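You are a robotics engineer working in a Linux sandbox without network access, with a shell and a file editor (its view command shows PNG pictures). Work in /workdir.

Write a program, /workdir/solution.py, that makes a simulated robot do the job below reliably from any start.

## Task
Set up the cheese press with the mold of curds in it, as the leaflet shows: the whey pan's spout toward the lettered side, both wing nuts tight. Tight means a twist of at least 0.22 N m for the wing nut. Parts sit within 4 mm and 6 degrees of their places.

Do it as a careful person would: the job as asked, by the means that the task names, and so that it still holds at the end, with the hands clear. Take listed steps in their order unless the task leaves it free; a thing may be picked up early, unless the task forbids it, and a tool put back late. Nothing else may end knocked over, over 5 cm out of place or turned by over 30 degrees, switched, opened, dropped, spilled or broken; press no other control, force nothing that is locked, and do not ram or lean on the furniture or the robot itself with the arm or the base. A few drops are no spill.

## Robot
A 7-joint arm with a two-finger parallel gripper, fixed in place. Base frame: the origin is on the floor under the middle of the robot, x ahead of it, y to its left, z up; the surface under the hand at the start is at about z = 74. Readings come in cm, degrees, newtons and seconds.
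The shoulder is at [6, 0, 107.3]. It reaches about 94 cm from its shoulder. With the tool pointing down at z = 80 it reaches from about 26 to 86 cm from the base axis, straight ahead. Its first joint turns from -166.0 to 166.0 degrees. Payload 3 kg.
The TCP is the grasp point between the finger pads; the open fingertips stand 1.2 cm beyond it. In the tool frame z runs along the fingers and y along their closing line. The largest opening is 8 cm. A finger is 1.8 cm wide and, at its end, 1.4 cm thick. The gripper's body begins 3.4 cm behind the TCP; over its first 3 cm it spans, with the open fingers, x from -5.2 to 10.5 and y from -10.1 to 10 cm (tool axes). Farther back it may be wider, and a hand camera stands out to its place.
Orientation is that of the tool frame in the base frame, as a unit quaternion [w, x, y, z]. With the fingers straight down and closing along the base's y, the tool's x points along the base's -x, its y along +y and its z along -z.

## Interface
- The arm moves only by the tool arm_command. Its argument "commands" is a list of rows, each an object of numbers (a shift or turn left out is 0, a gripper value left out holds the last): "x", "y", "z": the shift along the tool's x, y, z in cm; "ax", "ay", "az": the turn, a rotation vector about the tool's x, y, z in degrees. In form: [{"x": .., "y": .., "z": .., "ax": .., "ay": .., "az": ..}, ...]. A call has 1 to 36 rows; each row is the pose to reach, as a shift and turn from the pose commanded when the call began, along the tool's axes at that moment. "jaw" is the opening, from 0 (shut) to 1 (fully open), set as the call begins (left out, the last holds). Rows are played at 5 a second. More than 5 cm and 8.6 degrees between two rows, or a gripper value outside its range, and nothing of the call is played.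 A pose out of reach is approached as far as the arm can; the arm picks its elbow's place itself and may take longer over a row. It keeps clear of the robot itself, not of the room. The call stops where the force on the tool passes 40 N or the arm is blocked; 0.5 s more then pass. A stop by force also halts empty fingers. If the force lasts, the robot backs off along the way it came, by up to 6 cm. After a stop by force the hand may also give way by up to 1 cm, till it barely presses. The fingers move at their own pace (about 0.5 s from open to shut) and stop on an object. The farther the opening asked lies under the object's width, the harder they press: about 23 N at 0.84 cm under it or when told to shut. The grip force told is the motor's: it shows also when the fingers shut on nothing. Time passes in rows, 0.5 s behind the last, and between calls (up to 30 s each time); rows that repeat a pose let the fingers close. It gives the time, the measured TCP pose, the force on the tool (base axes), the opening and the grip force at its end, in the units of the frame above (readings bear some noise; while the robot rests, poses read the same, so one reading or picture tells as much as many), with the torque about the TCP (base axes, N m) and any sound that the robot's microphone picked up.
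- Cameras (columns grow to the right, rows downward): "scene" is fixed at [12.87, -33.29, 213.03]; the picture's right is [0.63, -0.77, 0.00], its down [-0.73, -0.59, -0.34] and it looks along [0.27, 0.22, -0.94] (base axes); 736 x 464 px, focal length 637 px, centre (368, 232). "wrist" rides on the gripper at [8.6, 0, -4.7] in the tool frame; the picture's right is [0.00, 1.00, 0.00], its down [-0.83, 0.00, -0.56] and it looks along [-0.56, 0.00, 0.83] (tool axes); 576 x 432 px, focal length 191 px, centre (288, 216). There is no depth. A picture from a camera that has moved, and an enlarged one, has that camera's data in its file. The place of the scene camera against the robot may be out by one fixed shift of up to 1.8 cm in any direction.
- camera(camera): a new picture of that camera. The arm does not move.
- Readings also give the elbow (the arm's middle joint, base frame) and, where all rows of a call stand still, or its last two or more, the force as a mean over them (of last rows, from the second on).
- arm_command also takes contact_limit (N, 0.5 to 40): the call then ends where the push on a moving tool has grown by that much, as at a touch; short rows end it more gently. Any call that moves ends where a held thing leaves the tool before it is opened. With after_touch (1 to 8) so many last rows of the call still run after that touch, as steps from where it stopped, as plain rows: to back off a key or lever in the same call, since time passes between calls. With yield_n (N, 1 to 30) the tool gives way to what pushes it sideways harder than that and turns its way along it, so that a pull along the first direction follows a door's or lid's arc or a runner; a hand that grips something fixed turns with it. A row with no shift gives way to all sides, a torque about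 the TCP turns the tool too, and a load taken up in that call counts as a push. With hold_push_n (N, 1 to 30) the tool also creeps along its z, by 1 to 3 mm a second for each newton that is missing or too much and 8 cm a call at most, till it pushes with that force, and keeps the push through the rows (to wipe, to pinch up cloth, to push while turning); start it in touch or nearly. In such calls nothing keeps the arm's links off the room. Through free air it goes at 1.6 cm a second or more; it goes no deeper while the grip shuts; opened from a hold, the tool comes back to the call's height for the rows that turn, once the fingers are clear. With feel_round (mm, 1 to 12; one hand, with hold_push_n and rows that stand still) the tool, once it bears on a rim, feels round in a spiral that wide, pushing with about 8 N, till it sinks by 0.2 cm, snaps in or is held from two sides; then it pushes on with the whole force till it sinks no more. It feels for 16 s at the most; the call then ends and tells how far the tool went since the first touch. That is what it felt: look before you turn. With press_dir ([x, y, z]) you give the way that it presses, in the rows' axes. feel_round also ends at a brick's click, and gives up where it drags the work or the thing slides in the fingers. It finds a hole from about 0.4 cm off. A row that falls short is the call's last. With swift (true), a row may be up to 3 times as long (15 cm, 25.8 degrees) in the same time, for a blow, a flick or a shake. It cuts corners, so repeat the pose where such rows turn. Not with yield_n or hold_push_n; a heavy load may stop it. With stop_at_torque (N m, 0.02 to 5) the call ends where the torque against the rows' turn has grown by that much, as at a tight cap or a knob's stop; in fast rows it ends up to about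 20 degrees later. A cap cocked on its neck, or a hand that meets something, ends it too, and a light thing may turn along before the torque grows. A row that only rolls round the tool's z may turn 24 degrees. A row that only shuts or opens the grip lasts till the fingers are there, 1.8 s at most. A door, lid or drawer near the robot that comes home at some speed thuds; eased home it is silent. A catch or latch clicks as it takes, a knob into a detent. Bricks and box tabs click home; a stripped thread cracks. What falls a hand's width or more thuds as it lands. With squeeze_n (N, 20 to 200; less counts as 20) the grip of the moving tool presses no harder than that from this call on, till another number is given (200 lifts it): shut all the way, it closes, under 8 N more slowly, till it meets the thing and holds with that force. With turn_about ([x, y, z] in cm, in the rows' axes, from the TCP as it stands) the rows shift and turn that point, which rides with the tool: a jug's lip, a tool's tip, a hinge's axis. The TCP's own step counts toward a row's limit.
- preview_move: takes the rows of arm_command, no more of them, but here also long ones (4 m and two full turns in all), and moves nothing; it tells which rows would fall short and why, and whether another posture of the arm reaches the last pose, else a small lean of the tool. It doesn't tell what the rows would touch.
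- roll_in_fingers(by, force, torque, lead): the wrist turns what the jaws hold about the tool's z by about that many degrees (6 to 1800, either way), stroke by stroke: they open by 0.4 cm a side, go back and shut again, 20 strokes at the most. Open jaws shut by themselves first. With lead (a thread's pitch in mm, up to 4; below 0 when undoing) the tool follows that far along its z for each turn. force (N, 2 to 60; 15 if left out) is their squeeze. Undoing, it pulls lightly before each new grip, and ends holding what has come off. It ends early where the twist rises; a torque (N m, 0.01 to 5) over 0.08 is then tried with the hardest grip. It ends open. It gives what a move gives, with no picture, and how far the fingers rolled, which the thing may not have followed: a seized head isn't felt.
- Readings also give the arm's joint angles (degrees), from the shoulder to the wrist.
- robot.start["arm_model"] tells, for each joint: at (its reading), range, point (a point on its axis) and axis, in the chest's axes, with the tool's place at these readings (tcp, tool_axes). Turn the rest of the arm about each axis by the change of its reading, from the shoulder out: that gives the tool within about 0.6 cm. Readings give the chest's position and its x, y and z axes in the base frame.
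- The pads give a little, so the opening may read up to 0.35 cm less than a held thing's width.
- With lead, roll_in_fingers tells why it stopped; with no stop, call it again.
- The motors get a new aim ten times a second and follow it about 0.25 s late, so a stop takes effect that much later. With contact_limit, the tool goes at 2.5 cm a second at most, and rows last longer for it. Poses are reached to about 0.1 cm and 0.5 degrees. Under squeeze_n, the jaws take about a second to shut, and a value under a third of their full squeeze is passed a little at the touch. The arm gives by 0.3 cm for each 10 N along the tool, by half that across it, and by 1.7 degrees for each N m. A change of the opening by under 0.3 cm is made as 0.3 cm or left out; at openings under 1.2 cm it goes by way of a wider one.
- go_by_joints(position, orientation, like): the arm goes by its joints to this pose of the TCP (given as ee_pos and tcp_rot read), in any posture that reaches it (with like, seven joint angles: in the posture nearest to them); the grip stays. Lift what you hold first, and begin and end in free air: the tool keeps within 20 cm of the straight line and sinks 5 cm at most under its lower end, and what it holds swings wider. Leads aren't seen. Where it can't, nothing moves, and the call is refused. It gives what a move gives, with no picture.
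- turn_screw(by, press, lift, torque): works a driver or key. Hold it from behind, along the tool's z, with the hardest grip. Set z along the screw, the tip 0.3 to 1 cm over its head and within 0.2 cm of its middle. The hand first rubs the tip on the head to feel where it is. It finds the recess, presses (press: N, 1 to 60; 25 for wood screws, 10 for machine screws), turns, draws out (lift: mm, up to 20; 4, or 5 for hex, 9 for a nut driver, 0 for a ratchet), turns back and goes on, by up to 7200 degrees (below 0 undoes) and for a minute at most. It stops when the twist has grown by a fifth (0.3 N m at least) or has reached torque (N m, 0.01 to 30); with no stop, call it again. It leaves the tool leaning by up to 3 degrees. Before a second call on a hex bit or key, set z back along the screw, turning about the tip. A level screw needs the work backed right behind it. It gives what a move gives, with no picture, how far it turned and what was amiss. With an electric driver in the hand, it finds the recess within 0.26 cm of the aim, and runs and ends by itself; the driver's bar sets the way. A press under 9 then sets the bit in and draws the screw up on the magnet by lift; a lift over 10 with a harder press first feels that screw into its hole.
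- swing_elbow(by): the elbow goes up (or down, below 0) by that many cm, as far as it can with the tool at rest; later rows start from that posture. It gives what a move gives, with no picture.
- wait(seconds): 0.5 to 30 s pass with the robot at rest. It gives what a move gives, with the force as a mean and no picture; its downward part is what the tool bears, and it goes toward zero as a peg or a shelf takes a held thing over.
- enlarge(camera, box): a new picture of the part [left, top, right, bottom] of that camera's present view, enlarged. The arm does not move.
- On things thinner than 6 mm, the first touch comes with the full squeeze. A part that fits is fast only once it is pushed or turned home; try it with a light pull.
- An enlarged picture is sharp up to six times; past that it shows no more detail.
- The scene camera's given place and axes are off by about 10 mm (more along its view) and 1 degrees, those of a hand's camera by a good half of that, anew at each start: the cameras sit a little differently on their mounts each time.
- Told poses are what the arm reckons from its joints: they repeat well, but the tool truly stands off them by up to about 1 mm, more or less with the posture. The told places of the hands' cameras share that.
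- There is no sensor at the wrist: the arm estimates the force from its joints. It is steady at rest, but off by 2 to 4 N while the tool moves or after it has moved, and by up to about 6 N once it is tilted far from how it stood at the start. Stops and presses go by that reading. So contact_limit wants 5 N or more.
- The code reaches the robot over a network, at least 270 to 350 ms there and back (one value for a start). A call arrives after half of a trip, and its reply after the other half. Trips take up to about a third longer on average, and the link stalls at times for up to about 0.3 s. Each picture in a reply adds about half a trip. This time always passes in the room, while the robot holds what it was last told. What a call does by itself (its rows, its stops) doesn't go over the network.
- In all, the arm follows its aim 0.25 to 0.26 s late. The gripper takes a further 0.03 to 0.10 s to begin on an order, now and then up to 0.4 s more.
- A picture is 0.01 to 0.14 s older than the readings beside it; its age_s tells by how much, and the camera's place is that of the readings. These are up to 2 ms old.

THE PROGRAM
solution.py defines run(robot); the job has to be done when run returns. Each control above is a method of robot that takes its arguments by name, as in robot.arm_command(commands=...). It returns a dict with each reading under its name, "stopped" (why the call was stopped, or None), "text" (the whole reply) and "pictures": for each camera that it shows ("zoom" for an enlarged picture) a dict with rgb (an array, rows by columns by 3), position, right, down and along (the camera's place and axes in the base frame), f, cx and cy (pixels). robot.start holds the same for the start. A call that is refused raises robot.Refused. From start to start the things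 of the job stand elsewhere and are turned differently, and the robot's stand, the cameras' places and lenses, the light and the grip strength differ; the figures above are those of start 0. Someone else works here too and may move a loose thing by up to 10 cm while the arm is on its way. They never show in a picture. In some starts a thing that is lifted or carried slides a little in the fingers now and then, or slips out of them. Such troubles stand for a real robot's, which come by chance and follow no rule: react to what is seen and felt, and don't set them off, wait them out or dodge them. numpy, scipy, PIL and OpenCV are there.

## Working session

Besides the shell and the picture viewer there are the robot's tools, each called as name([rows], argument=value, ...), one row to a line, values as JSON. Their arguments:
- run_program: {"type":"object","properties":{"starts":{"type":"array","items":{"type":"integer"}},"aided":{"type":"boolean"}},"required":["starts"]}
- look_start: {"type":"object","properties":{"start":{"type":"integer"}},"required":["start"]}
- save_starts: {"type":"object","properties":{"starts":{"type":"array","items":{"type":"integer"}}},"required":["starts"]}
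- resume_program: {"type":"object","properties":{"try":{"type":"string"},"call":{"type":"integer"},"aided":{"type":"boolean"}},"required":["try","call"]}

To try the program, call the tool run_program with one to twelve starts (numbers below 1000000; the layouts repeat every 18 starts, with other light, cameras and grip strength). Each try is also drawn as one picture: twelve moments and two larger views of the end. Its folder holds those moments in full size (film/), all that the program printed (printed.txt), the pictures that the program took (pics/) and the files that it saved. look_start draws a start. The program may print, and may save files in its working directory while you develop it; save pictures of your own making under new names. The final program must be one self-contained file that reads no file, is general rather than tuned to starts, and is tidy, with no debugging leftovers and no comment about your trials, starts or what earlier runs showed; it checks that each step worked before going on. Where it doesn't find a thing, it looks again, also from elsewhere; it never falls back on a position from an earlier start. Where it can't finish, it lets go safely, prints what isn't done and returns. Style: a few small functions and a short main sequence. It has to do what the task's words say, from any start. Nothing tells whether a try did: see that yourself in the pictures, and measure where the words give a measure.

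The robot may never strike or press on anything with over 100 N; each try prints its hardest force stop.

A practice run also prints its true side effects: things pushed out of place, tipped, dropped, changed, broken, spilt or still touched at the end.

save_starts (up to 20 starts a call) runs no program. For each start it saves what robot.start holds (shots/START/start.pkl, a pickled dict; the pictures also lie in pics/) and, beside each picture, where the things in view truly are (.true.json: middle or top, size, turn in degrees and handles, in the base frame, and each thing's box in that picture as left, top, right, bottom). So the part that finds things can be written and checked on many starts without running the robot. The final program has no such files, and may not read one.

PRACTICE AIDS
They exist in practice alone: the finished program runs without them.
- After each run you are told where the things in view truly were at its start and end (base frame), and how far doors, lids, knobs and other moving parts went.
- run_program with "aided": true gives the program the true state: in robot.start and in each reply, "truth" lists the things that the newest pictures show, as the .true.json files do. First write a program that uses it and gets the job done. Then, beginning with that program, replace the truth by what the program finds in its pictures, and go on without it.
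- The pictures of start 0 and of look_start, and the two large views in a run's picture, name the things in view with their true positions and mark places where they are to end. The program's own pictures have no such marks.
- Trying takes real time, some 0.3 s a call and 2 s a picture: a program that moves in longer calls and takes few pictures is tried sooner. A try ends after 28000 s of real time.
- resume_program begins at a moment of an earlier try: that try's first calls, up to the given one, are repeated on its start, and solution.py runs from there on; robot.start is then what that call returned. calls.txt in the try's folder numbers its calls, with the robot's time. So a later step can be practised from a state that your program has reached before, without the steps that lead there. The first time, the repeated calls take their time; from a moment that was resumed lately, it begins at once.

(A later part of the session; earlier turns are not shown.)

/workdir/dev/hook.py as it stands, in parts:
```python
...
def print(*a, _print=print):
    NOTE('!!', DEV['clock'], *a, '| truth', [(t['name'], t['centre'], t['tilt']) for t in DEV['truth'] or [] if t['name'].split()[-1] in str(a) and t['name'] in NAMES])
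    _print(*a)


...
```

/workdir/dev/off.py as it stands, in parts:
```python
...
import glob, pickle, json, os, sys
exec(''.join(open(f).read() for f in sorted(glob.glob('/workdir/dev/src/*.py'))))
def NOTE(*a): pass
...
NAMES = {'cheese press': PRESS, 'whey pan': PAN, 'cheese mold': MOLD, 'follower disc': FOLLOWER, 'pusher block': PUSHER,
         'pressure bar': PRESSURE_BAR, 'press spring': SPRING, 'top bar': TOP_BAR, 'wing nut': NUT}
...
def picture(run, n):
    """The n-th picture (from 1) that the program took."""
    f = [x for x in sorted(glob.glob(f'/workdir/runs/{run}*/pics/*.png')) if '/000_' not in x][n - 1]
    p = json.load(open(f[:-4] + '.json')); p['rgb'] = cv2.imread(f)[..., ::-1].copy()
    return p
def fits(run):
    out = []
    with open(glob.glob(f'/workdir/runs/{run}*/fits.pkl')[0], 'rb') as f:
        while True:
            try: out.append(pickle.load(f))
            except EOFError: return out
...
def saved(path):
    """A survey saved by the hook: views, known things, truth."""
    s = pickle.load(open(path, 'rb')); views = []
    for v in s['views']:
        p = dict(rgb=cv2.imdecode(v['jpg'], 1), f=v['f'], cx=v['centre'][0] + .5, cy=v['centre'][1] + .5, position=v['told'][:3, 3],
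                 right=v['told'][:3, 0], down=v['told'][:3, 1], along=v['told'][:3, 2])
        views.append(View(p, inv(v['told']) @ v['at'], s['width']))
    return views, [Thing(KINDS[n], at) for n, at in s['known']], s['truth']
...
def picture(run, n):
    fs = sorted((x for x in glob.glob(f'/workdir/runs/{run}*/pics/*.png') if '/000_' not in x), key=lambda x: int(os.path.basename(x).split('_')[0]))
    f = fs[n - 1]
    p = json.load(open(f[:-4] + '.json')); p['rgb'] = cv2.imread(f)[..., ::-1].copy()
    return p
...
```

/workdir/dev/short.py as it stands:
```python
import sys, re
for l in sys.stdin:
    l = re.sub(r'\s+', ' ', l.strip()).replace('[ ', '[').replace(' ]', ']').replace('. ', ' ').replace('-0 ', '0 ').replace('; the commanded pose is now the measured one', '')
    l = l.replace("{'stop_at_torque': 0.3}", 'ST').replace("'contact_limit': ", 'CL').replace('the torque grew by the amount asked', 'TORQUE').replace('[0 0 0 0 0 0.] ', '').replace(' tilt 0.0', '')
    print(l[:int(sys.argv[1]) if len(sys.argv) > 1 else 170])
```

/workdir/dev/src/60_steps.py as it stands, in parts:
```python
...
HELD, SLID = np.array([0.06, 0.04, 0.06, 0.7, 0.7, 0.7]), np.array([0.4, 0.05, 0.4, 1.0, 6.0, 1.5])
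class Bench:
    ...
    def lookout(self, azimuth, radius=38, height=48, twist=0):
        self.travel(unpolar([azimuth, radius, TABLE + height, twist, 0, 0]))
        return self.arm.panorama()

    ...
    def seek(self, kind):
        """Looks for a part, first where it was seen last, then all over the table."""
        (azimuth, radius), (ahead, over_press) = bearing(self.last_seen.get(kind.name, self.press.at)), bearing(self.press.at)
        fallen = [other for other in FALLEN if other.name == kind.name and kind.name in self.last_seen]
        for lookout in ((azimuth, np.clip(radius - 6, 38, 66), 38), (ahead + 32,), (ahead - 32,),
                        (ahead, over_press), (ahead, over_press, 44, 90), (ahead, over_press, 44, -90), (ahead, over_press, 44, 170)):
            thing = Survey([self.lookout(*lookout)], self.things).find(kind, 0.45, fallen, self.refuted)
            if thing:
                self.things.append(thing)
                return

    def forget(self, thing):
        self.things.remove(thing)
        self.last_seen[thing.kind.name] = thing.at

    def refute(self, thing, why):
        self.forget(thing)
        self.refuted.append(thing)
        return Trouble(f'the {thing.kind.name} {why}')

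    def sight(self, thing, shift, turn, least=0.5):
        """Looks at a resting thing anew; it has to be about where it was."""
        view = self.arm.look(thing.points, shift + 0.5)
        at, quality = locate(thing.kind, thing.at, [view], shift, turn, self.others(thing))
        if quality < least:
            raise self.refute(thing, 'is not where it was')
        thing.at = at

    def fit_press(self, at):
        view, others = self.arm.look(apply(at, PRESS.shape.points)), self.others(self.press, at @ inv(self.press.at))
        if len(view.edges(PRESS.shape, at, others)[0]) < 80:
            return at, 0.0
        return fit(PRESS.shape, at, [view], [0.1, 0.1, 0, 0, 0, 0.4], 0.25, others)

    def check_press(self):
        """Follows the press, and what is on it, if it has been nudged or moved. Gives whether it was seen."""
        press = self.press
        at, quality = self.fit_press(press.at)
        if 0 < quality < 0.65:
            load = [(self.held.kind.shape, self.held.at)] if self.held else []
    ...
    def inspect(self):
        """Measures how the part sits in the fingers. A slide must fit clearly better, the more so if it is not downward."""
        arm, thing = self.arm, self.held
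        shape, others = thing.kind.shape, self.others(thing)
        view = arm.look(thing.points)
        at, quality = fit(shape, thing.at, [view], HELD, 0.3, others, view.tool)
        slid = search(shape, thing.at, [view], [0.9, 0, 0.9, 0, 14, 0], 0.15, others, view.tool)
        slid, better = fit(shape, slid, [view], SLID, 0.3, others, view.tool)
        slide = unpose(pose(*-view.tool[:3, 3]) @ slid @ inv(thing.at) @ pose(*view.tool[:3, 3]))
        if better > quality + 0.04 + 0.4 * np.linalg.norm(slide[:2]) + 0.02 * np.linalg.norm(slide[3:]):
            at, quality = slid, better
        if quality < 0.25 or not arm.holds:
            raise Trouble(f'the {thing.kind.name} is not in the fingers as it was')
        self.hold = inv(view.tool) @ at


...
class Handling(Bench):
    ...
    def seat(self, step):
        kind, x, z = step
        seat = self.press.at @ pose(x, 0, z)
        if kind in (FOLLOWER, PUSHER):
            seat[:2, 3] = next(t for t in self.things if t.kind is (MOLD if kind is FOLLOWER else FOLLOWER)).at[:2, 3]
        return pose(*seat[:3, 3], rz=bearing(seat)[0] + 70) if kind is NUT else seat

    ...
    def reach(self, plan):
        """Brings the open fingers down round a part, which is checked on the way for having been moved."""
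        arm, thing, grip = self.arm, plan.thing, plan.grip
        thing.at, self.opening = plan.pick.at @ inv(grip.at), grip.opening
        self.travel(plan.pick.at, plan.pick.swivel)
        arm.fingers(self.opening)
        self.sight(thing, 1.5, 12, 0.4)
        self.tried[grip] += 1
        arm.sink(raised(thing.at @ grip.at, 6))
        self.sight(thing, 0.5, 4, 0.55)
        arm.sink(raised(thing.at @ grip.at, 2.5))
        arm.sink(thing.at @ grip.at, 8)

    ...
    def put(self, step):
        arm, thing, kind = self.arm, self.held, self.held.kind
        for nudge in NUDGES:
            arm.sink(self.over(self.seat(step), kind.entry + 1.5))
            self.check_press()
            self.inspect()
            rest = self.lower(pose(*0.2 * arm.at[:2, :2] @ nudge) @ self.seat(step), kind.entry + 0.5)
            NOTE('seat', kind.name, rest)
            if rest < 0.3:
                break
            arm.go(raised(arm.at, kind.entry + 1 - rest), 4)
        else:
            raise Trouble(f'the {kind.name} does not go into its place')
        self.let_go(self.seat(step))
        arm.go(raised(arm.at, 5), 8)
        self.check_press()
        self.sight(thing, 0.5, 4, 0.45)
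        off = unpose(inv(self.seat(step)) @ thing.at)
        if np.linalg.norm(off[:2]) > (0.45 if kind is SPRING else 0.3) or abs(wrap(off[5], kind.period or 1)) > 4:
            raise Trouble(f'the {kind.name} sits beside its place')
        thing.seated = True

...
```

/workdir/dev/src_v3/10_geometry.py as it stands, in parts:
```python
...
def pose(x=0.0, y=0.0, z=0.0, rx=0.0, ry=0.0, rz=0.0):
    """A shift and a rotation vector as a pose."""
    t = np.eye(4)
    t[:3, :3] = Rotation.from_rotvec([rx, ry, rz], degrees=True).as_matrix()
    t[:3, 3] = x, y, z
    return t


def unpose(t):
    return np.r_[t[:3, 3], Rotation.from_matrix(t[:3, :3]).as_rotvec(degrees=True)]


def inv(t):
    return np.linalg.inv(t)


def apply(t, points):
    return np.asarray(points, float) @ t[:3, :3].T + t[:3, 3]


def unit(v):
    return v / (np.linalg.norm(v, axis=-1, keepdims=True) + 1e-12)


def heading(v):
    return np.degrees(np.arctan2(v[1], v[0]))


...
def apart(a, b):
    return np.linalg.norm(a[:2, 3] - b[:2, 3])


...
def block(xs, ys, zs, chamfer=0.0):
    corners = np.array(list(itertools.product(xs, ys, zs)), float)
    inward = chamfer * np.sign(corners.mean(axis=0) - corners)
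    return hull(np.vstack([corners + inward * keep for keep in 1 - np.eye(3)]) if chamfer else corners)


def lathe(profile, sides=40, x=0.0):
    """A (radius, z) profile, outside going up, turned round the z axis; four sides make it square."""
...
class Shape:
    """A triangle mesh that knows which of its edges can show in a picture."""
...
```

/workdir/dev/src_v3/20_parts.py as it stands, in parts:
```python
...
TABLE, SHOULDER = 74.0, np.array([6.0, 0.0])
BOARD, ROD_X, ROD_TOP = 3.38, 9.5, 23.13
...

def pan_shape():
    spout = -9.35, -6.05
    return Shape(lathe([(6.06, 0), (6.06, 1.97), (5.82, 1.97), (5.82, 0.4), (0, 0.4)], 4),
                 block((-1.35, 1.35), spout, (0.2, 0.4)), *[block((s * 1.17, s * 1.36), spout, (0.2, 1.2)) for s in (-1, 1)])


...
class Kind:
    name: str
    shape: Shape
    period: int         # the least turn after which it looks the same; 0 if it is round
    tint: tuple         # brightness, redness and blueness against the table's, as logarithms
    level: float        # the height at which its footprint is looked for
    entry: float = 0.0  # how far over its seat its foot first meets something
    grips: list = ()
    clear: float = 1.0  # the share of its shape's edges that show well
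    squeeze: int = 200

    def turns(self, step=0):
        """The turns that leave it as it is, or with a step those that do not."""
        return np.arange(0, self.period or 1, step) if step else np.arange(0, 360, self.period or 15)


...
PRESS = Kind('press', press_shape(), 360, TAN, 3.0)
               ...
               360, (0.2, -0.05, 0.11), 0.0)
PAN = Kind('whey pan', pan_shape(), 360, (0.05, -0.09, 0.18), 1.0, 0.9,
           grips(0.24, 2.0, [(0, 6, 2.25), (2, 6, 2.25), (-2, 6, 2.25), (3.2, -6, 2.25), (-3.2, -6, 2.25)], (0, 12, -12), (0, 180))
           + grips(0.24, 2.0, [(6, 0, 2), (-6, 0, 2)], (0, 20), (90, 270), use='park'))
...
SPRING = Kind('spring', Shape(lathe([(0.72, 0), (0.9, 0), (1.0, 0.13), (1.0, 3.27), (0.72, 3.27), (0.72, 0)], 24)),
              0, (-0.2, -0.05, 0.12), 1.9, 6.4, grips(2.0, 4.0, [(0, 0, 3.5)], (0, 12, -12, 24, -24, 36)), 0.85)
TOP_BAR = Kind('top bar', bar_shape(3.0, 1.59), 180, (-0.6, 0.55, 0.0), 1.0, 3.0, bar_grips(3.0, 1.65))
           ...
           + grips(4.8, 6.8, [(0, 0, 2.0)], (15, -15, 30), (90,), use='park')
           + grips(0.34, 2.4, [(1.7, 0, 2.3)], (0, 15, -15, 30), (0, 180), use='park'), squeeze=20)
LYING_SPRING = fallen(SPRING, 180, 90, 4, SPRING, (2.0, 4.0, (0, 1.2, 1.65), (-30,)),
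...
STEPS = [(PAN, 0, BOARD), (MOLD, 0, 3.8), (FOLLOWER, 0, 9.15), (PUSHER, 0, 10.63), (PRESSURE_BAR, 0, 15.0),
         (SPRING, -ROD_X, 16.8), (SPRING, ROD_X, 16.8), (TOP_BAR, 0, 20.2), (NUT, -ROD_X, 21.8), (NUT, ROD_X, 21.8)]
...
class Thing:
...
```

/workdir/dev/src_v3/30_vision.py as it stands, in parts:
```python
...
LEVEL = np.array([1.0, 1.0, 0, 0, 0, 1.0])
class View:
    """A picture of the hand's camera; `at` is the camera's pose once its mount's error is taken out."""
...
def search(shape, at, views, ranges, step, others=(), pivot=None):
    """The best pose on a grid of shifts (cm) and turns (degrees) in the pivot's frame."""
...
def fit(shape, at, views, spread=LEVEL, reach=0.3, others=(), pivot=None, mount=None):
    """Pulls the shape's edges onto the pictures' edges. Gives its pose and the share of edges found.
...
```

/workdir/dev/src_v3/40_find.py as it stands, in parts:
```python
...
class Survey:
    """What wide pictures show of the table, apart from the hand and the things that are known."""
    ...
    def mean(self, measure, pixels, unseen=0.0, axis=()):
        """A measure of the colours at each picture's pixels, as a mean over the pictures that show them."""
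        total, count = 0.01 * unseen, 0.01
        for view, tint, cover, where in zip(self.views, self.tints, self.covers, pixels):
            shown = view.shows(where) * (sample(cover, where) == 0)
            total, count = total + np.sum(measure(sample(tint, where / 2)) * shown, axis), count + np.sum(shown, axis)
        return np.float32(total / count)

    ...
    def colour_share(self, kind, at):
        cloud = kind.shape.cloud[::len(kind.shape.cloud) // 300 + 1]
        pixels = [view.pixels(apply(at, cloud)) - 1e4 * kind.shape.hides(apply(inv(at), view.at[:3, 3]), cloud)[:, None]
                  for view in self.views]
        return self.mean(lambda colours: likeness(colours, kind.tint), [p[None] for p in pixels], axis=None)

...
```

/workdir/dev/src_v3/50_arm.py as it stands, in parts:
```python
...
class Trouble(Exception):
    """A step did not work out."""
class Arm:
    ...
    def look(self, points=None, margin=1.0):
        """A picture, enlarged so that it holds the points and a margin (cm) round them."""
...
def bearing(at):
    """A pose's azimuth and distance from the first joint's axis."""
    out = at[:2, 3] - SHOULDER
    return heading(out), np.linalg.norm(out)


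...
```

View /workdir/runs/033_start54/film.png

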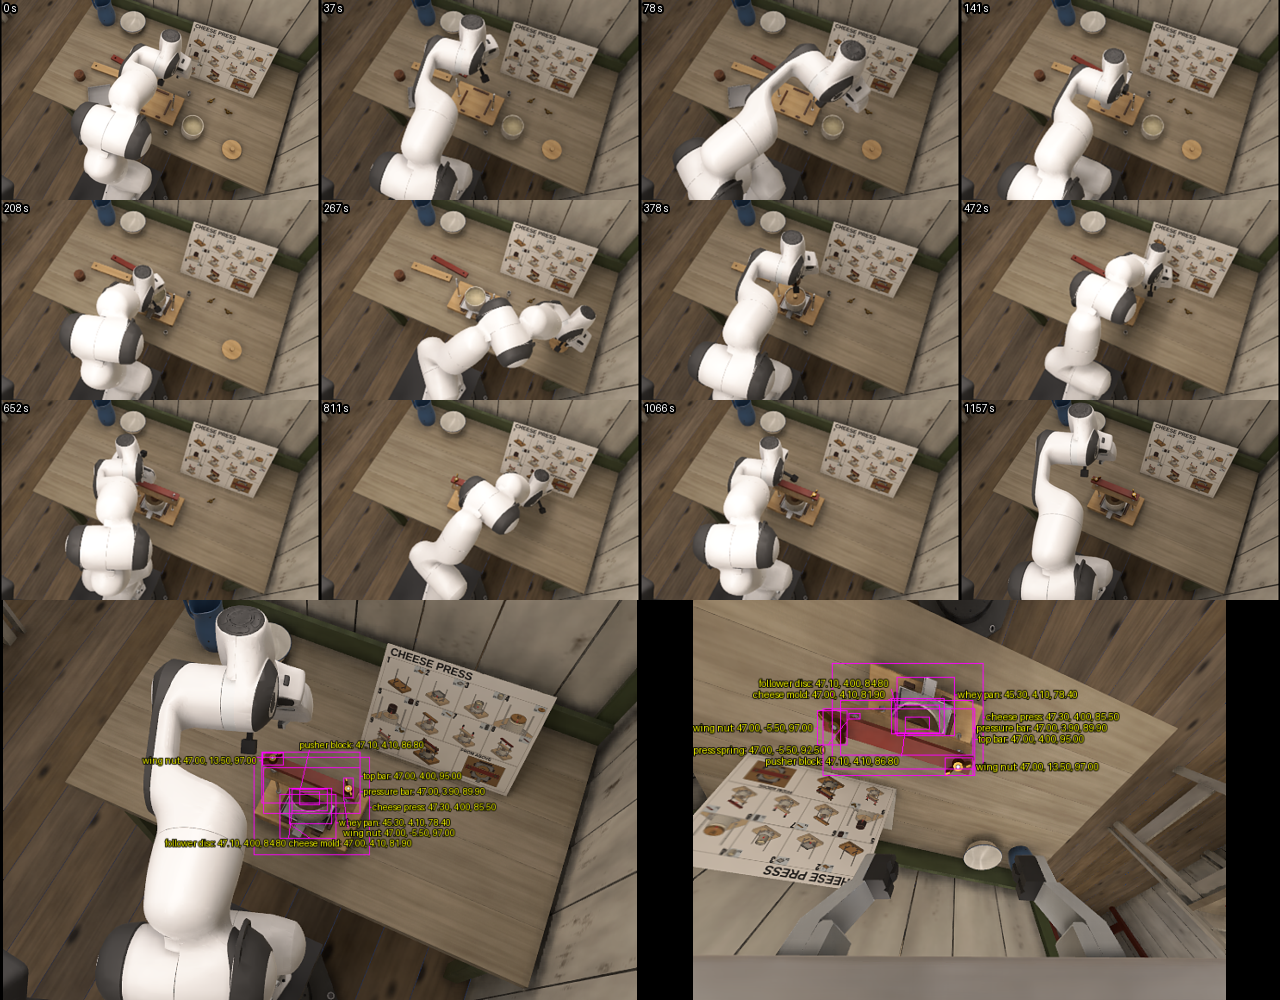

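```bash
cd /workdir; sed -n 204,269p runs/033_start64/log.txt | python3 dev/short.py 190
```

```text
> reach spring g0 seat cost 0.0 sw 0
#187 400s arm 3 [3.59 -0.01 -7.4 0 0 -0.] -> [59.1 1.41 103.86] F [1.5 -0.4 1.4] M [-0.02 0.21 -0.23] w 6.17 0.1 -55
#188 404s arm 19 [3.05 -19.9 1.63 -13.41 -23.45 58.3] -> [77.35 -7.37 103.68] F [1 -1.7 2.5] M [0.17 0.02 -0.05] w 6.17 0.1 [0 33 -9 76 5 71 -23]
#189 406s arm 2 {'jaw': 0.5} -> [77.35 -7.37 103.7] F [1 -1.8 2.7] M [0.19 0.01 -0.06] w 3.97 0.2 -23
fit p83 press spring q 0.72 at [77.38 -7.4 74.] moved [-0.02 -0.03 0 0 0 0.] err [0.18 -0.1 0.] 0.0 true tilt 0
#191 415s arm 36 [-0.07 0.02 20.23 0.04 -0.24 -0.08] {CL12} -> [77.36 -7.36 83.51] F [1.8 -2.2 3.3] M [0.11 0.19 -0.05] w 3.97 0.2 [0 46 -7 85 6 49 -24]
fit p84 press spring q 0.82 at [77.37 -7.42 74.] moved [0.01 0.02 0 0 0 0.] err [0.17 -0.12 0.] 0.0 true tilt 0
#193 418s arm 8 [0.07 0.03 3.53 -0.04 0.22 -0.09] {CL12} -> [77.29 -7.4 79.93] F [2.4 -0.6 3.8] M [0.02 0.25 0.06] w 3.97 0.0 [-1 50 -6 84 7 47 -24]
#194 420s arm 6 [0 0 2.5 0 0 -0.] {CL8} -> [77.29 -7.34 77.47] F [1.6 -0.7 3.] M [0.04 0.08 -0.02] w 3.97 0.0 -24
#195 422s arm 2 {'jaw': 0.0, 'squeeze_n': 200} -> [77.29 -7.35 77.48] F [1.5 -0.6 2.7] M [0.05 0.08 -0.03] w 0.0 23.2 -24
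!! 421.6 Again: the spring is not between the fingers | truth [('press spring', [79.7, -28.9, 75.7], 0), ('press spring', [72.6, -1.8, 75.7], 0)]
> recover
#196 423s arm 2 {'jaw': 0.5} -> [77.29 -7.35 77.48] F [1.4 -0.7 2.7] M [0.05 0.06 -0.02] w 4.01 0.0 -24
#197 426s arm 10 [0 0 -26.25 0 0 -0.] -> [77.34 -7.31 103.72] F [0.5 0.5 2.3] M [-0.07 0.05 -0.01] w 4.01 0.0 [0 33 -9 76 5 71 -23]
> seek spring
#198 428s arm 6 [5.6 2.14 -8.25 0 0 20.93] -> [71.41 -6.71 111.92] F [1.5 0 1.9] M [0.04 0.1 -0.02] w 4.01 0.0 -2
#199 429s go_ 0 -> [71.29 -6.67 111.97] F [1.7 -0.5 1.7] M [-0.05 0.15 0.02] w 4.01 0.0 [-5 18 0 87 0 75 0]
SURVEY 3
FIND spring LYING0 [100.89 37.41] 3 err 48.35 TRUE [([79.7, -28.9, 75.7], 0), ([72.6, -1.8, 75.7], 0)] 0
> reach spring g2 seat cost 0.3 sw 0
#207 439s arm 11 [-10.82 -21.1 8.15 -0.56 -12.02 -6.01] -> [79.91 -28.84 103.82] F [-0.2 -1.7 3.] M [0.22 -0.02 0.] w 4.01 0.1 [-21 43 -2 63 6 64 -24]
#208 440s arm 2 {'jaw': 0.5} -> [79.92 -28.82 103.84] F [-0.1 -1.9 2.8] M [0.23 0.01 0.01] w 4.01 0.1 -24
fit p92 press spring q 0.71 at [79.96 -29 74.] moved [-0.04 0.05 0 0 0 -0.] err [0.26 -0.1 0.] -0.0 true tilt 0
#210 450s arm 36 [4.26 -0.13 19.92 -0.07 -0.06 -0.21] {CL12} -> [79.89 -28.96 83.47] F [0 0.8 3.1] M [-0.01 -0.07 0.03] w 4.01 0.0 [-21 56 -1 70 8 43 -27]
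fit p93 press spring q 0.78 at [79.88 -28.99 74.] moved [-0.02 -0.01 0 0 0 -0.] err [0.18 -0.09 0.] -0.0 true tilt 0
#212 453s arm 7 [0.79 0.01 3.39 0 -0.09 0.3] {CL12} -> [79.87 -28.95 79.96] F [0.8 0.7 2.1] M [-0.08 0.08 -0.03] w 4.01 0.1 -27
#213 455s arm 6 [0.52 0 2.45 0 0 -0.] {CL8} -> [79.84 -28.99 77.47] F [0.6 -0.2 2.3] M [0.13 0.01 0.08] w 4.01 0.0 -27
#214 456s arm 2 {'jaw': 0.0, 'squeeze_n': 200} -> [79.83 -28.99 77.45] F [0.5 0.1 2.3] M [0.1 0 0.08] w 1.98 29.4 -27
#215 458s arm 3 [-0.62 0 -2.93 0 0 0.] -> [79.85 -29 80.45] F [0.8 -0.8 0.8] M [0.09 0.04 0.] w 1.98 28.7 -27
fit p94 press spring q 0.76 at [79.76 -29.05 77.13] tilt 1.04 moved [0.03 -0.05 -0.14 0.12 1.03 -0.05] err [0.06 -0.15 0.13] -0.0 true tilt 0
fit p94 press spring q 0.68 at [80.97 -29 76.76] tilt 0.83 moved [-0.17 -0.02 0.01 -0.16 0.79 0.51] err [1.27 -0.1 -0.24] 0.0 true tilt 0
#217 461s arm 10 [-5.45 0.01 -25.3 0 0 -0.] -> [79.77 -29.01 106.36] F [0.5 -0.2 2.1] M [-0.02 -0.06 -0.08] w 1.98 29.0 [-22 42 -2 60 6 66 -24]
#218 466s arm 19 [17.53 39.96 -3.76 -6.08 0.16 -28.55] -> [61.84 11.03 106.36] F [0.4 0.1 1.5] M [-0.05 -0.14 -0.09] w 1.98 29.0 [-2 -1 12 124 6 46 -23]
#219 467s go_ 0 -> [61.85 10.99 106.35] F [0.5 0.1 1.5] M [-0.04 -0.13 -0.09] w 1.98 28.7 [-2 -1 12 124 6 46 -23]
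fit p95 press spring q 0.86 at [61.76 10.83 103.09] tilt 1.96 moved [0.04 0.04 -0.08 0.09 0.76 0.01] err [-0.04 -0.17 0.19] 0.0 true tilt 0
fit p95 press spring q 0.7 at [62.92 11.51 102.63] tilt 0.65 moved [-0.18 0.02 0.04 -0.67 -0.8 0.06] err [1.12 0.51 -0.27] 0.0 true tilt 0
fit p96 cheese press q 0.95 at [59.39 1.75 74.] moved [0.04 0 0 0 0 -0.01] err [0.23 -0.02 0.] 0.1 true tilt 0
> put
#222 471s arm 9 [0.8 -0.08 4.32 -0.23 -1.94 0.05] {CL12} -> [62.04 10.97 101.89] F [0 -1.2 2.1] M [0.02 -0.06 0.09] w 1.98 28.5 [-2 2 12 129 7 37 -24]
fit p97 cheese press q 0.94 at [59.38 1.73 74.] moved [0.03 0 0 0 0 -0.03] err [0.22 -0.04 0.] 0.1 true tilt 0
fit p98 press spring q 0.82 at [62.01 10.81 98.69] tilt 0.79 moved [-0.01 -0.01 -0.04 0.21 0.79 -0.06] err [0.01 -0.19 0.19] -0.0 true tilt 2
fit p98 press spring q 0.71 at [63.21 11.55 98.25] tilt 2.15 moved [-0.25 0.01 0.04 -0.68 2.72 0.34] err [1.21 0.55 -0.25] 0.0 true tilt 2
#225 474s arm 2 [0.27 0.04 0.95 -0.44 -0.65 0.11] {CL12} -> [62.08 10.94 100.97] F [-0.1 -0.1 1.7] M [-0.04 -0.09 0.07] w 1.98 29.5 -25
#226 475s arm 19 [1.82 -0.06 6.97 0 0 -0.] {CL7} -> [62.07 11.03 100.53] F [1.1 -0.7 3.1] M [0 0.11 -0.01] w 1.98 29.0 [-1 3 12 130 8 34 -25] stopped in row 4: TOUCH; the commanded pose now 
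seat spring 6.5
#227 477s arm 2 [-0.23 0.01 -0.87 0 0 -0.] -> [61.99 10.95 101.4] F [1.2 -0.5 1.7] M [0.01 0.07 -0.05] w 1.98 29.2 -25
#228 478s arm 2 [-0.03 -0.02 -0.51 0.13 0.03 -0.03] {CL12} -> [61.91 10.83 101.95] F [1.1 -1.5 1.9] M [0.16 0.03 0.04] w 1.98 28.4 -25
fit p99 cheese press q 0.94 at [59.39 1.74 74.] moved [-0.01 0 0 0 0 -0.05] err [0.23 -0.03 0.] 0.1 true tilt 0
fit p100 press spring q 0.79 at [61.85 10.74 98.71] tilt 0.63 moved [-0.01 0 0.01 -0.04 0.75 0.01] err [-0.05 -0.16 0.21] -0.0 true tilt 3
fit p100 press spring q 0.74 at [63.07 11.51 98.28] tilt 2.75 moved [-0.24 0.03 0.11 -0.66 2.15 -0.17] err [1.17 0.61 -0.22] 0.0 true tilt 3
#231 481s arm 3 [0.11 0.04 1.02 0.14 -0.61 -0.04] {CL12} -> [62.08 11.02 100.98] F [1.5 -0.8 2.] M [0.07 0.04 0.11] w 1.98 28.9 -25
#232 482s arm 19 [1.91 -0.05 6.94 0 0 -0.] {CL7} -> [62.05 11 100.52] F [0.8 -2 2.9] M [0.21 0.02 0.08] w 1.98 29.1 [-1 3 12 130 8 33 -25] stopped in row 3: TOUCH; the commanded pose now lie
seat spring 6.49
#233 483s arm 2 [-0.24 0.01 -0.88 0 0 0.] -> [62.05 10.99 101.4] F [1.9 -1.8 1.3] M [0.16 0.04 0.04] w 1.98 29.0 -25
#234 484s arm 2 [-0.08 -0.01 -0.5 -0.05 -0.29 0.01] {CL12} -> [62.07 11 101.91] F [2.6 -1.7 1.] M [0.26 0.17 0.05] w 1.98 29.4 -25
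fit p101 cheese press q 0.93 at [59.37 1.73 74.] moved [0.01 -0.02 0 0 0 0.08] err [0.21 -0.04 0.] 0.1 true tilt 0
fit p102 press spring q 0.86 at [61.98 10.9 98.7] tilt 0.93 moved [-0.01 0 0.01 -0.12 0.72 0.03] err [-0.02 -0.2 0.3] -0.0 true tilt 3
fit p102 press spring q 0.72 at [63.19 11.66 98.28] tilt 2.37 moved [-0.35 0.02 0.17 -1.03 -2.33 0.49] err [1.19 0.56 -0.12] -0.0 true tilt 3
#237 487s arm 3 [0.52 -0.02 0.89 0.07 -0.93 -0.02] {CL12} -> [61.84 10.87 100.94] F [1.2 -2.3 2.5] M [0.26 0.03 0.1] w 1.98 29.5 -26
#238 492s arm 19 [1.99 -0.04 6.92 0 0 -0.] {CL7} -> [61.86 10.91 93.83] F [1.4 -1 4.5] M [-0.04 0.08 0.04] w 1.98 29.5 [-1 10 12 134 9 22 -27]
seat spring -0.3
#239 493s arm 2 {'jaw': 0.5} -> [61.84 10.91 93.78] F [1.3 -0.7 2.9] M [0.01 0.03 0.05] w 3.97 0.1 -27
#240 495s arm 4 [-1.38 0.03 -4.8 0 0 -0.] -> [61.78 10.87 98.73] F [0.7 0 2.] M [0.03 -0.02 0.] w 3.97 0.1 -27
fit p103 cheese press q 0.95 at [59.36 1.74 74.] moved [0 -0.01 0 0 0 -0.05] err [0.2 -0.03 0.] 0.1 true tilt 0
fit p104 press spring q 0.83 at [61.99 10.56 90.8] moved [0.03 -0.01 0 0 0 -0.] err [0.19 -0.04 0.] -0.0 true tilt 0
== checkpoint put6 call 242 clock 494.8 real 481
```

```bash
cd /workdir; cat > dev/t17.py <<'E'
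"""In-hand fits: chained against a fixed prior; error of the foot against the press's error."""
exec(open('/workdir/dev/off.py').read())
import re
def nums(s): return np.array([float(x) for x in re.findall(r'-?\d+\.?\d*',s)])
res=collections.defaultdict(list)
for d in sorted(glob.glob('/workdir/runs/033_*')):
    run=os.path.basename(d); F=fits(run); L=[l for l in open(d+'/log.txt') if l.startswith((' fit','seat','> reach'))]
    k=0; hold0=None; perr=None; done=False; last=None
    for l in L:
        if l.startswith('> reach'): hold0=None; done=False; last=None; continue
        if l.startswith('seat'):
            if last and not done:
                f,err,h0=last; kind=NAMES[f['name']]
                v=View(picture(run,f['n']),f['mount'],f['width']); true=f['at'][:3,3]-err
                out=[]
                for at in (f['at'], fit(kind.shape,v.tool@h0,[v],HELD,0.3,(),v.tool)[0], v.tool@h0):
                    e=at[:3,3]-true; e[:2]-=perr[:2]
                    ex=unit(v.tool[:2,0]); out+= [e[:2]@ex, e[:2]@[-ex[1],ex[0]], e[2], unpose(inv(v.tool)@at@inv(h0))[4]]
                res[f['name']].append((run[-2:],np.array(out),l.split()[-1]))
            done=True; continue
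        f=F[k]; k+=1
        if 'err' not in l: continue
        err=nums(l.split('err')[1].split(']')[0])
        if f['name']=='cheese press': perr=err
        elif np.allclose(f['spread'],HELD):
            if hold0 is None:
                p=f['pivot']; start=p@inv(pose(*nums(l.split('moved')[1].split(']')[0])))@inv(p)@f['at']; hold0=inv(p)@start
            last=(f,err,hold0)
for n,r in res.items():
    print(n); A=np.array([x[1] for x in r])
    if len(sys.argv)>1 and sys.argv[1] in n:
        for x in r: print('  ',*x)
    print('   mean',A.mean(0),'\n   rms ',np.sqrt((A**2).mean(0)),'\n   max ',np.abs(A).max(0))
E
python3 dev/t17.py spring
```

```text
whey pan
   mean [-0.   -0.02  0.09  0.04 -0.   -0.02  0.1   0.14 -0.02 -0.01  0.21  0.  ] 
   rms  [0.05 0.06 0.12 0.46 0.06 0.05 0.15 0.49 0.06 0.07 0.26 0.  ] 
   max  [0.09 0.1  0.33 1.19 0.08 0.1  0.42 1.58 0.11 0.17 0.61 0.  ]
cheese mold
   mean [-0.01 -0.01  0.09  0.05 -0.01 -0.    0.09  0.12  0.01  0.04  0.1  -0.  ] 
   rms  [0.05 0.04 0.1  0.16 0.05 0.04 0.1  0.29 0.09 0.15 0.13 0.  ] 
   max  [0.1  0.09 0.13 0.28 0.09 0.1  0.16 0.78 0.16 0.22 0.3  0.  ]
follower disc
   mean [-0.   -0.   -0.03 -0.02  0.02 -0.01  0.02 -0.12  0.01 -0.02  0.09  0.  ] 
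   rms  [0.03 0.06 0.04 0.09 0.07 0.06 0.14 0.34 0.04 0.07 0.19 0.  ] 
   max  [0.06 0.09 0.08 0.15 0.2  0.13 0.42 1.06 0.1  0.13 0.59 0.  ]
pusher block
   mean [ 0.03  0.04  0.06 -0.23  0.03  0.03  0.11 -0.01 -0.02  0.05  0.06  0.  ] 
   rms  [0.06 0.05 0.07 0.34 0.06 0.05 0.2  0.26 0.07 0.06 0.18 0.  ] 
   max  [0.09 0.12 0.12 0.88 0.09 0.12 0.58 0.65 0.14 0.09 0.54 0.  ]
pressure bar
   mean [ 0.01  0.    0.07  0.07  0.01 -0.    0.07  0.05  0.02 -0.02  0.11 -0.  ] 
   rms  [0.06 0.06 0.1  0.16 0.06 0.06 0.1  0.1  0.07 0.06 0.2  0.  ] 
   max  [0.1  0.12 0.26 0.48 0.1  0.12 0.23 0.27 0.11 0.1  0.47 0.  ]
press spring
   54 [ 0.02 -0.01  0.06 -1.08 -0.01 -0.01 -0.01 -0.61 -0.01 -0.04  0.03 -0.  ] 0.11
   54 [ 0.16  0.04  0.22 -1.21  0.14  0.05  0.17 -0.18  0.09  0.04  0.02 -0.  ] 0.25
   55 [ 0.18  0.04  0.27  3.56  0.07  0.04  0.18  1.35 -0.04  0.1   0.09 -0.  ] -0.3
   55 [ 0.17 -0.01  0.88  0.14  0.09 -0.    0.93  0.58  0.05  0.03  0.87 -0.  ] -0.3
   57 [ 0.07  0.05  0.02 -1.64  0.19  0.06  0.14  1.22  0.1   0.03  0.08  0.  ] -0.3
   57 [ 0.06  0.07  0.   -0.78  0.16  0.06  0.14  0.69  0.05 -0.01  0.06 -0.  ] -0.3
   59 [ 0.06  0.05  0.21  1.26  0.09  0.02  0.2   0.38  0.05 -0.01  0.12  0.  ] -0.3
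   59 [-0.06  0.09  0.    0.13 -0.06  0.1  -0.01 -1.09  0.01  0.11 -0.04 -0.  ] -0.3
   60 [ 0.23  0.05  0.19 -0.18  0.16  0.06  0.14  0.28  0.09  0.08  0.03 -0.  ] -0.3
   60 [ 0.02 -0.04 -0.08 -1.08  0.12 -0.05  0.03 -0.08  0.06  0.04 -0.03 -0.  ] -0.3
   63 [ 0.13 -0.03  0.12  1.2  -0.09 -0.05  0.06 -0.02  0.01 -0.03 -0.01  0.  ] -0.3
   63 [ 0.05 -0.01  0.01 -1.32  0.24 -0.02  0.22  0.89  0.1   0.05  0.1   0.  ] -0.3
   64 [ 0.26  0.03  0.19  2.45  0.11  0.03  0.09  1.02  0.03 -0.04  0.    0.  ] 6.5
   64 [ 0.14  0.06  0.13  0.46  0.11  0.06  0.1   0.59  0.05 -0.03  0.01  0.  ] -0.3
   65 [ 0.15  0.03  0.24  2.37 -0.12  0.   -0.02 -0.96 -0.09  0.02  0.05 -0.  ] -0.3
   65 [ 0.24  0.02  0.27  3.15  0.13  0.02  0.22 -0.1   0.04 -0.02  0.1  -0.  ] -0.3
   67 [-0.13 -0.02  0.04  1.14  0.14 -0.06  0.12  0.35  0.03 -0.08 -0.01  0.  ] -0.3
   67 [-0.12 -0.05 -0.1  -0.4  -0.06 -0.02  0.12 -0.52 -0.01 -0.07  0.06 -0.  ] -0.3
   71 [ 0.21  0.06  0.28  4.71 -0.09  0.05  0.06 -1.26 -0.03  0.11  0.03 -0.  ] -0.3
   71 [ 0.25  0.03  0.14  0.59  0.12 -0.   -0.01  0.83  0.02  0.   -0.01  0.  ] -0.3
   mean [ 0.1   0.02  0.15  0.67  0.07  0.02  0.14  0.17  0.03  0.01  0.08 -0.  ] 
   rms  [0.15 0.04 0.25 1.87 0.12 0.05 0.24 0.77 0.06 0.06 0.2  0.  ] 
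   max  [0.26 0.09 0.88 4.71 0.24 0.1  0.93 1.35 0.1  0.11 0.87 0.  ]
top bar
   mean [ 0.08 -0.01 -0.01  0.4   0.07 -0.    0.07  0.01  0.05 -0.    0.13 -0.  ] 
   rms  [0.09 0.06 0.05 0.59 0.08 0.05 0.19 0.47 0.08 0.07 0.24 0.  ] 
   max  [0.17 0.1  0.1  1.68 0.16 0.1  0.58 1.39 0.16 0.14 0.73 0.  ]
wing nut
   mean [ 0.02 -0.03  0.04  0.32  0.02 -0.03  0.04  0.17  0.02 -0.03  0.05  0.  ] 
   rms  [0.05 0.08 0.1  0.36 0.06 0.07 0.1  0.2  0.07 0.08 0.12 0.  ] 
   max  [0.12 0.25 0.29 0.63 0.12 0.23 0.29 0.4  0.15 0.23 0.36 0.  ]
```

```bash
cd /workdir; cat > dev/t18.py <<'E'
"""In-hand fits replayed as a chain with other spreads."""
exec(open('/workdir/dev/off.py').read())
import re
def nums(s): return np.array([float(x) for x in re.findall(r'-?\d+\.?\d*',s)])
res=collections.defaultdict(list)
SP=[HELD,HELD*0.3,HELD*[0.3,1,1,0.3,0.3,1],HELD*[0.15,1,1,0.15,0.15,1]]
for d in sorted(glob.glob('/workdir/runs/033_*')):
    run=os.path.basename(d); F=fits(run); L=[l for l in open(d+'/log.txt') if l.startswith((' fit','seat','> reach'))]
    k=0; holds=None; perr=None; done=False; last=None
    for l in L:
        if l.startswith('> reach'): holds=None; done=False; last=None; continue
        if l.startswith('seat'):
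            if last and not done:
                f,err,v=last; true=f['at'][:3,3]-err; out=[]
                for h in holds:
                    e=(v.tool@h)[:3,3]-true; e[:2]-=perr[:2]
                    ex=unit(v.tool[:2,0]); out+= [e[:2]@ex, e[:2]@[-ex[1],ex[0]], e[2], unpose(h@inv(h0))[4]]
                res[f['name']].append((run[-2:],np.array(out),l.split()[-1]))
            done=True; continue
        f=F[k]; k+=1
        if 'err' not in l: continue
        err=nums(l.split('err')[1].split(']')[0])
        if f['name']=='cheese press': perr=err
        elif np.allclose(f['spread'],HELD) and f['name'] in sys.argv[1:]:
            p=f['pivot']
            if holds is None:
                start=p@inv(pose(*nums(l.split('moved')[1].split(']')[0])))@inv(p)@f['at']; h0=inv(p)@start; holds=[h0]*len(SP)
            v=View(picture(run,f['n']),f['mount'],f['width'])
            holds=[inv(p)@fit(NAMES[f['name']].shape,p@h,[v],s,0.3,(),p)[0] for h,s in zip(holds,SP)]
            last=(f,err,v)
for n,r in res.items():
    print(n); A=np.array([x[1] for x in r])
    print('   mean',A.mean(0),'\n   rms ',np.sqrt((A**2).mean(0)),'\n   max ',np.abs(A).max(0))
E
python3 dev/t18.py 'press spring' 'top bar' 'wing nut'
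```

```text
press spring
   mean [ 0.07  0.03  0.15  0.23  0.04  0.02  0.1   0.03  0.04  0.02  0.14  0.01  0.03  0.02  0.14 -0.  ] 
   rms  [0.16 0.05 0.25 2.01 0.07 0.04 0.21 0.33 0.07 0.05 0.24 0.32 0.06 0.05 0.24 0.09] 
   max  [0.3  0.11 0.89 3.81 0.11 0.1  0.87 0.64 0.16 0.1  0.89 0.7  0.1  0.1  0.89 0.19]
top bar
   mean [ 0.07 -0.02  0.04  0.14  0.07 -0.02  0.1   0.02  0.08 -0.03  0.08  0.15  0.07 -0.03  0.09  0.07] 
   rms  [0.08 0.07 0.15 0.38 0.08 0.06 0.24 0.09 0.09 0.09 0.24 0.17 0.09 0.09 0.24 0.11] 
   max  [0.17 0.16 0.44 0.88 0.16 0.12 0.73 0.14 0.17 0.24 0.74 0.26 0.17 0.24 0.74 0.21]
wing nut
   mean [ 0.02 -0.03  0.04  0.32  0.02 -0.03  0.05  0.07  0.01 -0.03  0.04  0.06  0.02 -0.03  0.04  0.01] 
   rms  [0.06 0.08 0.1  0.35 0.06 0.06 0.1  0.09 0.06 0.06 0.09 0.08 0.06 0.06 0.09 0.02] 
   max  [0.12 0.25 0.29 0.57 0.12 0.16 0.31 0.2  0.13 0.16 0.28 0.2  0.15 0.14 0.29 0.06]
```

```bash
cd /workdir; cat dev/main8.py dev/main10.py dev/main11.py; grep checkpoint runs/033_start65/log.txt; grep FIND runs/033_start65/log.txt; grep -n "#[78][0-9] " runs/033_start61/log.txt | python3 dev/short.py 120 | tail -14
```

```text
def main(robot):
    job = restore(robot, BLOB)
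    carry_on(job)
def main(robot):
    job = restore(robot, BLOB)
    drops = dict(DROPS)
    inner = Job.carry
    def carry(self, plan):
        left = drops.get(self.held.kind.name)
        if not left:
            return inner(self, plan)
        tilt = left.pop(0)
        self.rise()
        self.arm.go(self.arm.at @ pose(ry=tilt))
        goal = pose(*4 * unit(self.press.at[:2, 3] - self.arm.at[:2, 3])) @ self.arm.at
        self.arm.move(goal, 8, jaw=1.0)
        NOTE('!! DROP', self.held.kind.name, tilt)
        self.arm.robot.wait(seconds=3)
        thing, self.held = self.held, None
        thing.at = self.arm.at @ self.hold
        self.forget(thing)
        raise Trouble('dropped')
    Job.carry = carry
    carry_on(job, STEPS[FIRST:LAST], False)
def topple(job, kind, lying, grip, angle):
    saved = kind.grips
    kind.grips = grips(*grip, (90,), 'turn', becomes=(lying, inv(resting(kind, angle))))
    thing = job.loose(kind)[0]
    plan = job.plan(thing)
    try:
        job.reach(plan); job.lift(plan); job.park()
    finally:
        kind.grips = saved
    job.rise()
    return thing

def main(robot):
    job = restore(robot, BLOB)
    thing = topple(job, PUSHER, LYING_PUSHER, (5.4, 7.8, [(0, 0, 3.6)], (40,)), 72)
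    job.forget(thing)
    thing = job.loose(PUSHER)[0]
    t = [t for t in DEV['truth'] if t['name'] == 'pusher block']
    NOTE(t)
    if abs(wrap(heading(thing.at[:2, 0]) - heading(job.last_seen['pusher block'][:2, 0]))) < 90:
        thing.at = thing.at @ pose(rz=180)
    carry_on(job, STEPS[3:4], False)
== checkpoint find_parts0 call 53 clock 69.8 real 146
== checkpoint put1 call 81 clock 154.9 real 205
== checkpoint put2 call 133 clock 245.8 real 273
== checkpoint put3 call 158 clock 299.9 real 313
== checkpoint put4 call 184 clock 354.2 real 354
== checkpoint put5 call 213 clock 416.9 real 404
== checkpoint put6 call 237 clock 462.4 real 438
== checkpoint put7 call 262 clock 510.9 real 476
== checkpoint put8 call 287 clock 565.3 real 517
== checkpoint start_nut9 call 315 clock 621.8 real 560
== checkpoint run_down9 call 369 clock 730.3 real 655
== checkpoint start_nut10 call 397 clock 786.4 real 706
== checkpoint run_down10 call 451 clock 897.1 real 815
 FIND press  [44.48 51.54] -145 err 0.79
 FIND leaflet  [73.87 62.67] -46 err 99.0
 FIND whey pan  [19.94 58.24] -101 err 0.06
 FIND mold  [52.64 31.5 ] 0 err 0.11
 FIND pressure bar  [21.34 78.9 ] 132 err 0.11
 FIND top bar  [34.49 75.53] 131 err 0.13
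 FIND follower disc  [60.84  9.23] 0 err 0.05
 FIND pusher block  [ 8.91 71.87] 0 err 0.17
 FIND wing nut  [33.54 64.81] 7 err 0.12
 FIND wing nut  [68.39 46.54] 140 err 0.04
 FIND spring  [63.2  42.56] 0 err 0.19
 FIND spring  [66.7  23.97] 0 err 0.12
 FIND mold  NONE TRUE [([45.7, 27.5, 78.1], 0)] 0
 FIND mold  [45.76 27.54] 0 err 0.07 TRUE [([45.7, 27.5, 78.1], 0)] 0
60: #72 147s arm 36 [0.16 0 23.4 0.79 0.55 -0.35] {CL12} -> [37.47 35.32 81.89] F [-1.2 0.9 -1.2] M [-0.15 0.05 0.1] w 0
64: #75 150s arm 2 [0.01 0.01 0.93 0.21 0.08 0.1] {CL12} -> [37.48 35.29 80.95] F [-0.7 -0.3 -1.4] M [-0.02 0.02 -0.02] 
65: #76 152s arm 5 [-0.01 0.02 1.7 0 0 0.] {CL7} -> [37.49 35.32 79.56] F [-1.7 -0.4 0.5] M [0.21 -0.28 0.13] w 0.28 27.
67: #77 153s arm 2 {'jaw': 0.25} -> [37.45 35.33 79.55] F [-1 -0.2 -0.3] M [-0.01 -0.06 0.01] w 1.96 0.1 -79
68: #78 155s arm 4 [0.05 -0.17 -5 0 0 -0.] -> [37.51 35.37 84.53] F [-0.3 0.1 -1.] M [0.02 0.17 -0.13] w 1.96 0.1 -80
73: #81 158s arm 2 {'jaw': 0.25} -> [37.52 35.38 84.52] F [-0.2 0.2 -0.7] M [0.02 0.18 -0.13] w 1.96 0.1 -80
74: #82 160s arm 7 [0.17 -0.41 -19.28 0 0 -0.] -> [37.54 35.42 103.82] F [-0.7 -0.2 -2.3] M [0.07 0.05 0.] w 1.96 0.0 -8
76: #83 164s arm 18 [-2.11 -0.16 -8.16 -1.36 0.43 79.56] -> [36.12 37.08 112.] F [-0.8 -0.3 -1.7] M [0.15 -0.14 -0.2] w 
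77: #84 166s go_ 0 -> [36.08 37.1 111.98] F [-0.7 0 -1.2] M [0.05 0.19 -0.09] w 1.96 0.1 [50 -14 1 127 0 67 0]
```

```bash
cd /workdir; python3 - <<'E'
import re
def sub(f, a, b):
    p='dev/src/'+f; s=open(p).read(); assert s.count(a)==1,(f,a,s.count(a)); open(p,'w').write(s.replace(a,b))
sub('20_parts.py','''def pan_shape():
    spout = -9.35, -6.05
    return Shape(lathe([(6.06, 0), (6.06, 1.97), (5.82, 1.97), (5.82, 0.4), (0, 0.4)], 4),
                 block((-1.35, 1.35), spout, (0.2, 0.4)), *[block((s * 1.17, s * 1.36), spout, (0.2, 1.2)) for s in (-1, 1)])
''','''def pan_shapes():
    """The whole pan, and its spout alone."""
    out = -9.35, -6.05
    spout = [block((-1.35, 1.35), out, (0.2, 0.4))] + [block((s * 1.17, s * 1.36), out, (0.2, 1.2)) for s in (-1, 1)]
    return Shape(lathe([(6.06, 0), (6.06, 1.97), (5.82, 1.97), (5.82, 0.4), (0, 0.4)], 4), *spout), Shape(*spout)
''')
sub('20_parts.py',"PAN = Kind('whey pan', pan_shape(), 360","PAN_SHAPE, SPOUT = pan_shapes()\nPAN = Kind('whey pan', PAN_SHAPE, 360")
sub('20_parts.py',"    squeeze: int = 200\n","    squeeze: int = 200\n    settle: float = 1.0  # how far it may shift in the fingers without sliding, against a large part\n")
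sub('20_parts.py',"(0, 12, -12, 24, -24, 36)), 0.85)","(0, 12, -12, 24, -24, 36)), 0.85, settle=0.3)")
sub('20_parts.py',"use='park'), squeeze=20)","use='park'), squeeze=20, settle=0.5)")
sub('60_steps.py',"[view], HELD, 0.3, others, view.tool)","[view], HELD * thing.kind.settle, 0.3, others, view.tool)")
sub('60_steps.py',"            if rest < 0.3:\n","            if rest < 0.45:\n")
sub('60_steps.py','''        thing.at = at

    def fit_press''','''        thing.at = at

    def check_spout(self, pan):
        """The pan is square but for its spout, so that is looked for on all four sides."""
        sides = [pan.at @ pose(rz=turn) for turn in (0, 90, 180, 270)]
        view = self.arm.look(np.vstack([apply(at, SPOUT.points) for at in sides]))
        found = [fit(SPOUT, at, [view], 0.1 * LEVEL, 0.15, self.others(pan) + [(PAN_SHAPE, at)])[1] for at in sides]
        NOTE('spout', np.array(found))
        if np.argmax(found):
            pan.at = sides[np.argmax(found)]
            raise Trouble("the whey pan's spout is on another side")

    def fit_press''')
sub('60_steps.py','''        self.sight(thing, 1.5, 12, 0.4)
''','''        self.sight(thing, 1.5, 12, 0.4)
        if thing.kind is PAN:
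            self.check_spout(thing)
''')
sub('60_steps.py','''            if thing:
                self.things.append(thing)
                return

    def forget''','''            if thing:
                self.things.append(thing)
                return
        if kind.name in self.last_seen:
            self.seek_askew(kind, self.last_seen[kind.name])

    def seek_askew(self, kind, last):
        """Looks from all round for a part that has come to rest on something, where it was lost or near its seat."""
        seats = [self.press.at @ pose(x, 0, z) for other, x, z in STEPS if other is kind]
        guesses = [pose(*last[:2, 3], TABLE + 1, rz=heading(last[:2, 0]))] + [at for at in seats if apart(at, last) < 14]
        azimuth, radius = bearing(last)
        views = [self.lookout(azimuth, np.clip(radius, 38, 66), 36, twist) for twist in (-90, 0, 90)]
        survey, others = Survey(views, []), [(t.kind.shape, t.at) for t in self.things]
        fits = [locate_askew(kind, at, views, others) for at in guesses]
        score, at = max(((quality * survey.colour_share(kind, at), at) for at, quality in fits), key=lambda f: f[0])
        NOTE(' ASKEW', score, [(unpose(a), round(q, 2)) for a, q in fits])
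        if score > 0.2 and not any(t.kind is kind and apart(t.at, at) < 1.5 for t in self.things):
            self.things.append(Thing(kind, at))

    def forget''')
s=open('dev/src/30_vision.py').read()
s+='''

def locate_askew(kind, at, views, others):
    """The pose of a thing that lies within a few cm of a guess and may be tilted."""
    turn = bool(kind.period)
    for ranges, step in ([4.8, 4.8, 1.2, 0, 0, 90 * turn], 0.6), ([1.5, 1.5, 1.5, 24, 24, 0], 0.5), ([0.5] * 3 + [4, 4, 4 * turn], 0.25):
        at = search(kind.shape, at, views, ranges, step, others)
    at, quality = fit(kind.shape, at, views, [1, 1, 1, 5, 5, 5 * turn], 0.3, others)
    return at, quality / kind.clear
'''
open('dev/src/30_vision.py','w').write(s)
E
cat > dev/t19.py <<'E'
exec(open('/workdir/dev/off.py').read())
for d in sorted(glob.glob('/workdir/runs/033_*')):
    run=os.path.basename(d); f=[f for f in fits(run) if f['name']=='whey pan'][0]
    v=View(picture(run,f['n']),f['mount'],f['width'])
    print(run,np.array([fit(SPOUT,at,[v],0.1*LEVEL,0.15,[(PAN_SHAPE,at)])[1] for at in [f['at']@pose(rz=t) for t in (0,90,180,270)]]))
E
python3 dev/t19.py
cat > dev/t20.py <<'E'
exec(open('/workdir/dev/off.py').read())
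import time
views=[saved(f'runs/033_start61/sv{n}.pkl')[0][0] for n in (6,7,8)]
_,known,truth=saved('runs/033_start61/sv6.pkl')
press=[t for t in known if t.kind is PRESS][0]; others=[(t.kind.shape,t.at) for t in known]
s=Survey(views,[])
for at in (pose(*press.at[:2,3],75)@pose(rz=-49),press.at@pose(0,0,BOARD)):
    t0=time.time(); at,q=locate_askew(PAN,at,views,others); print(unpose(inv(press.at)@at),q,s.colour_share(PAN,at),time.time()-t0)
E
python3 dev/t20.py
```

```text
033_start54 [1. 0. 0. 0.]
033_start55 [0.76 0.   0.   0.  ]
033_start57 [0.97 0.01 0.1  0.  ]
033_start59 [0.9  0.   0.   0.15]
033_start60 [0.77 0.   0.   0.  ]
033_start61 [0.   0.06 0.7  0.  ]
033_start63 [0.64 0.   0.   0.01]
033_start64 [0.74 0.07 0.01 0.  ]
033_start65 [0.95 0.01 0.   0.  ]
033_start67 [0.78 0.01 0.   0.  ]
033_start71 [0.67 0.   0.07 0.  ]
[ -4.14  -3.41  -1.54 -20.4  -20.15 -88.34] 0.6766756176948547 0.5195753 3.5112602710723877
[-0.01  0.14  3.81  2.94 -3.02 90.17] 0.7226088047027588 0.8520972 15.17367172241211
```

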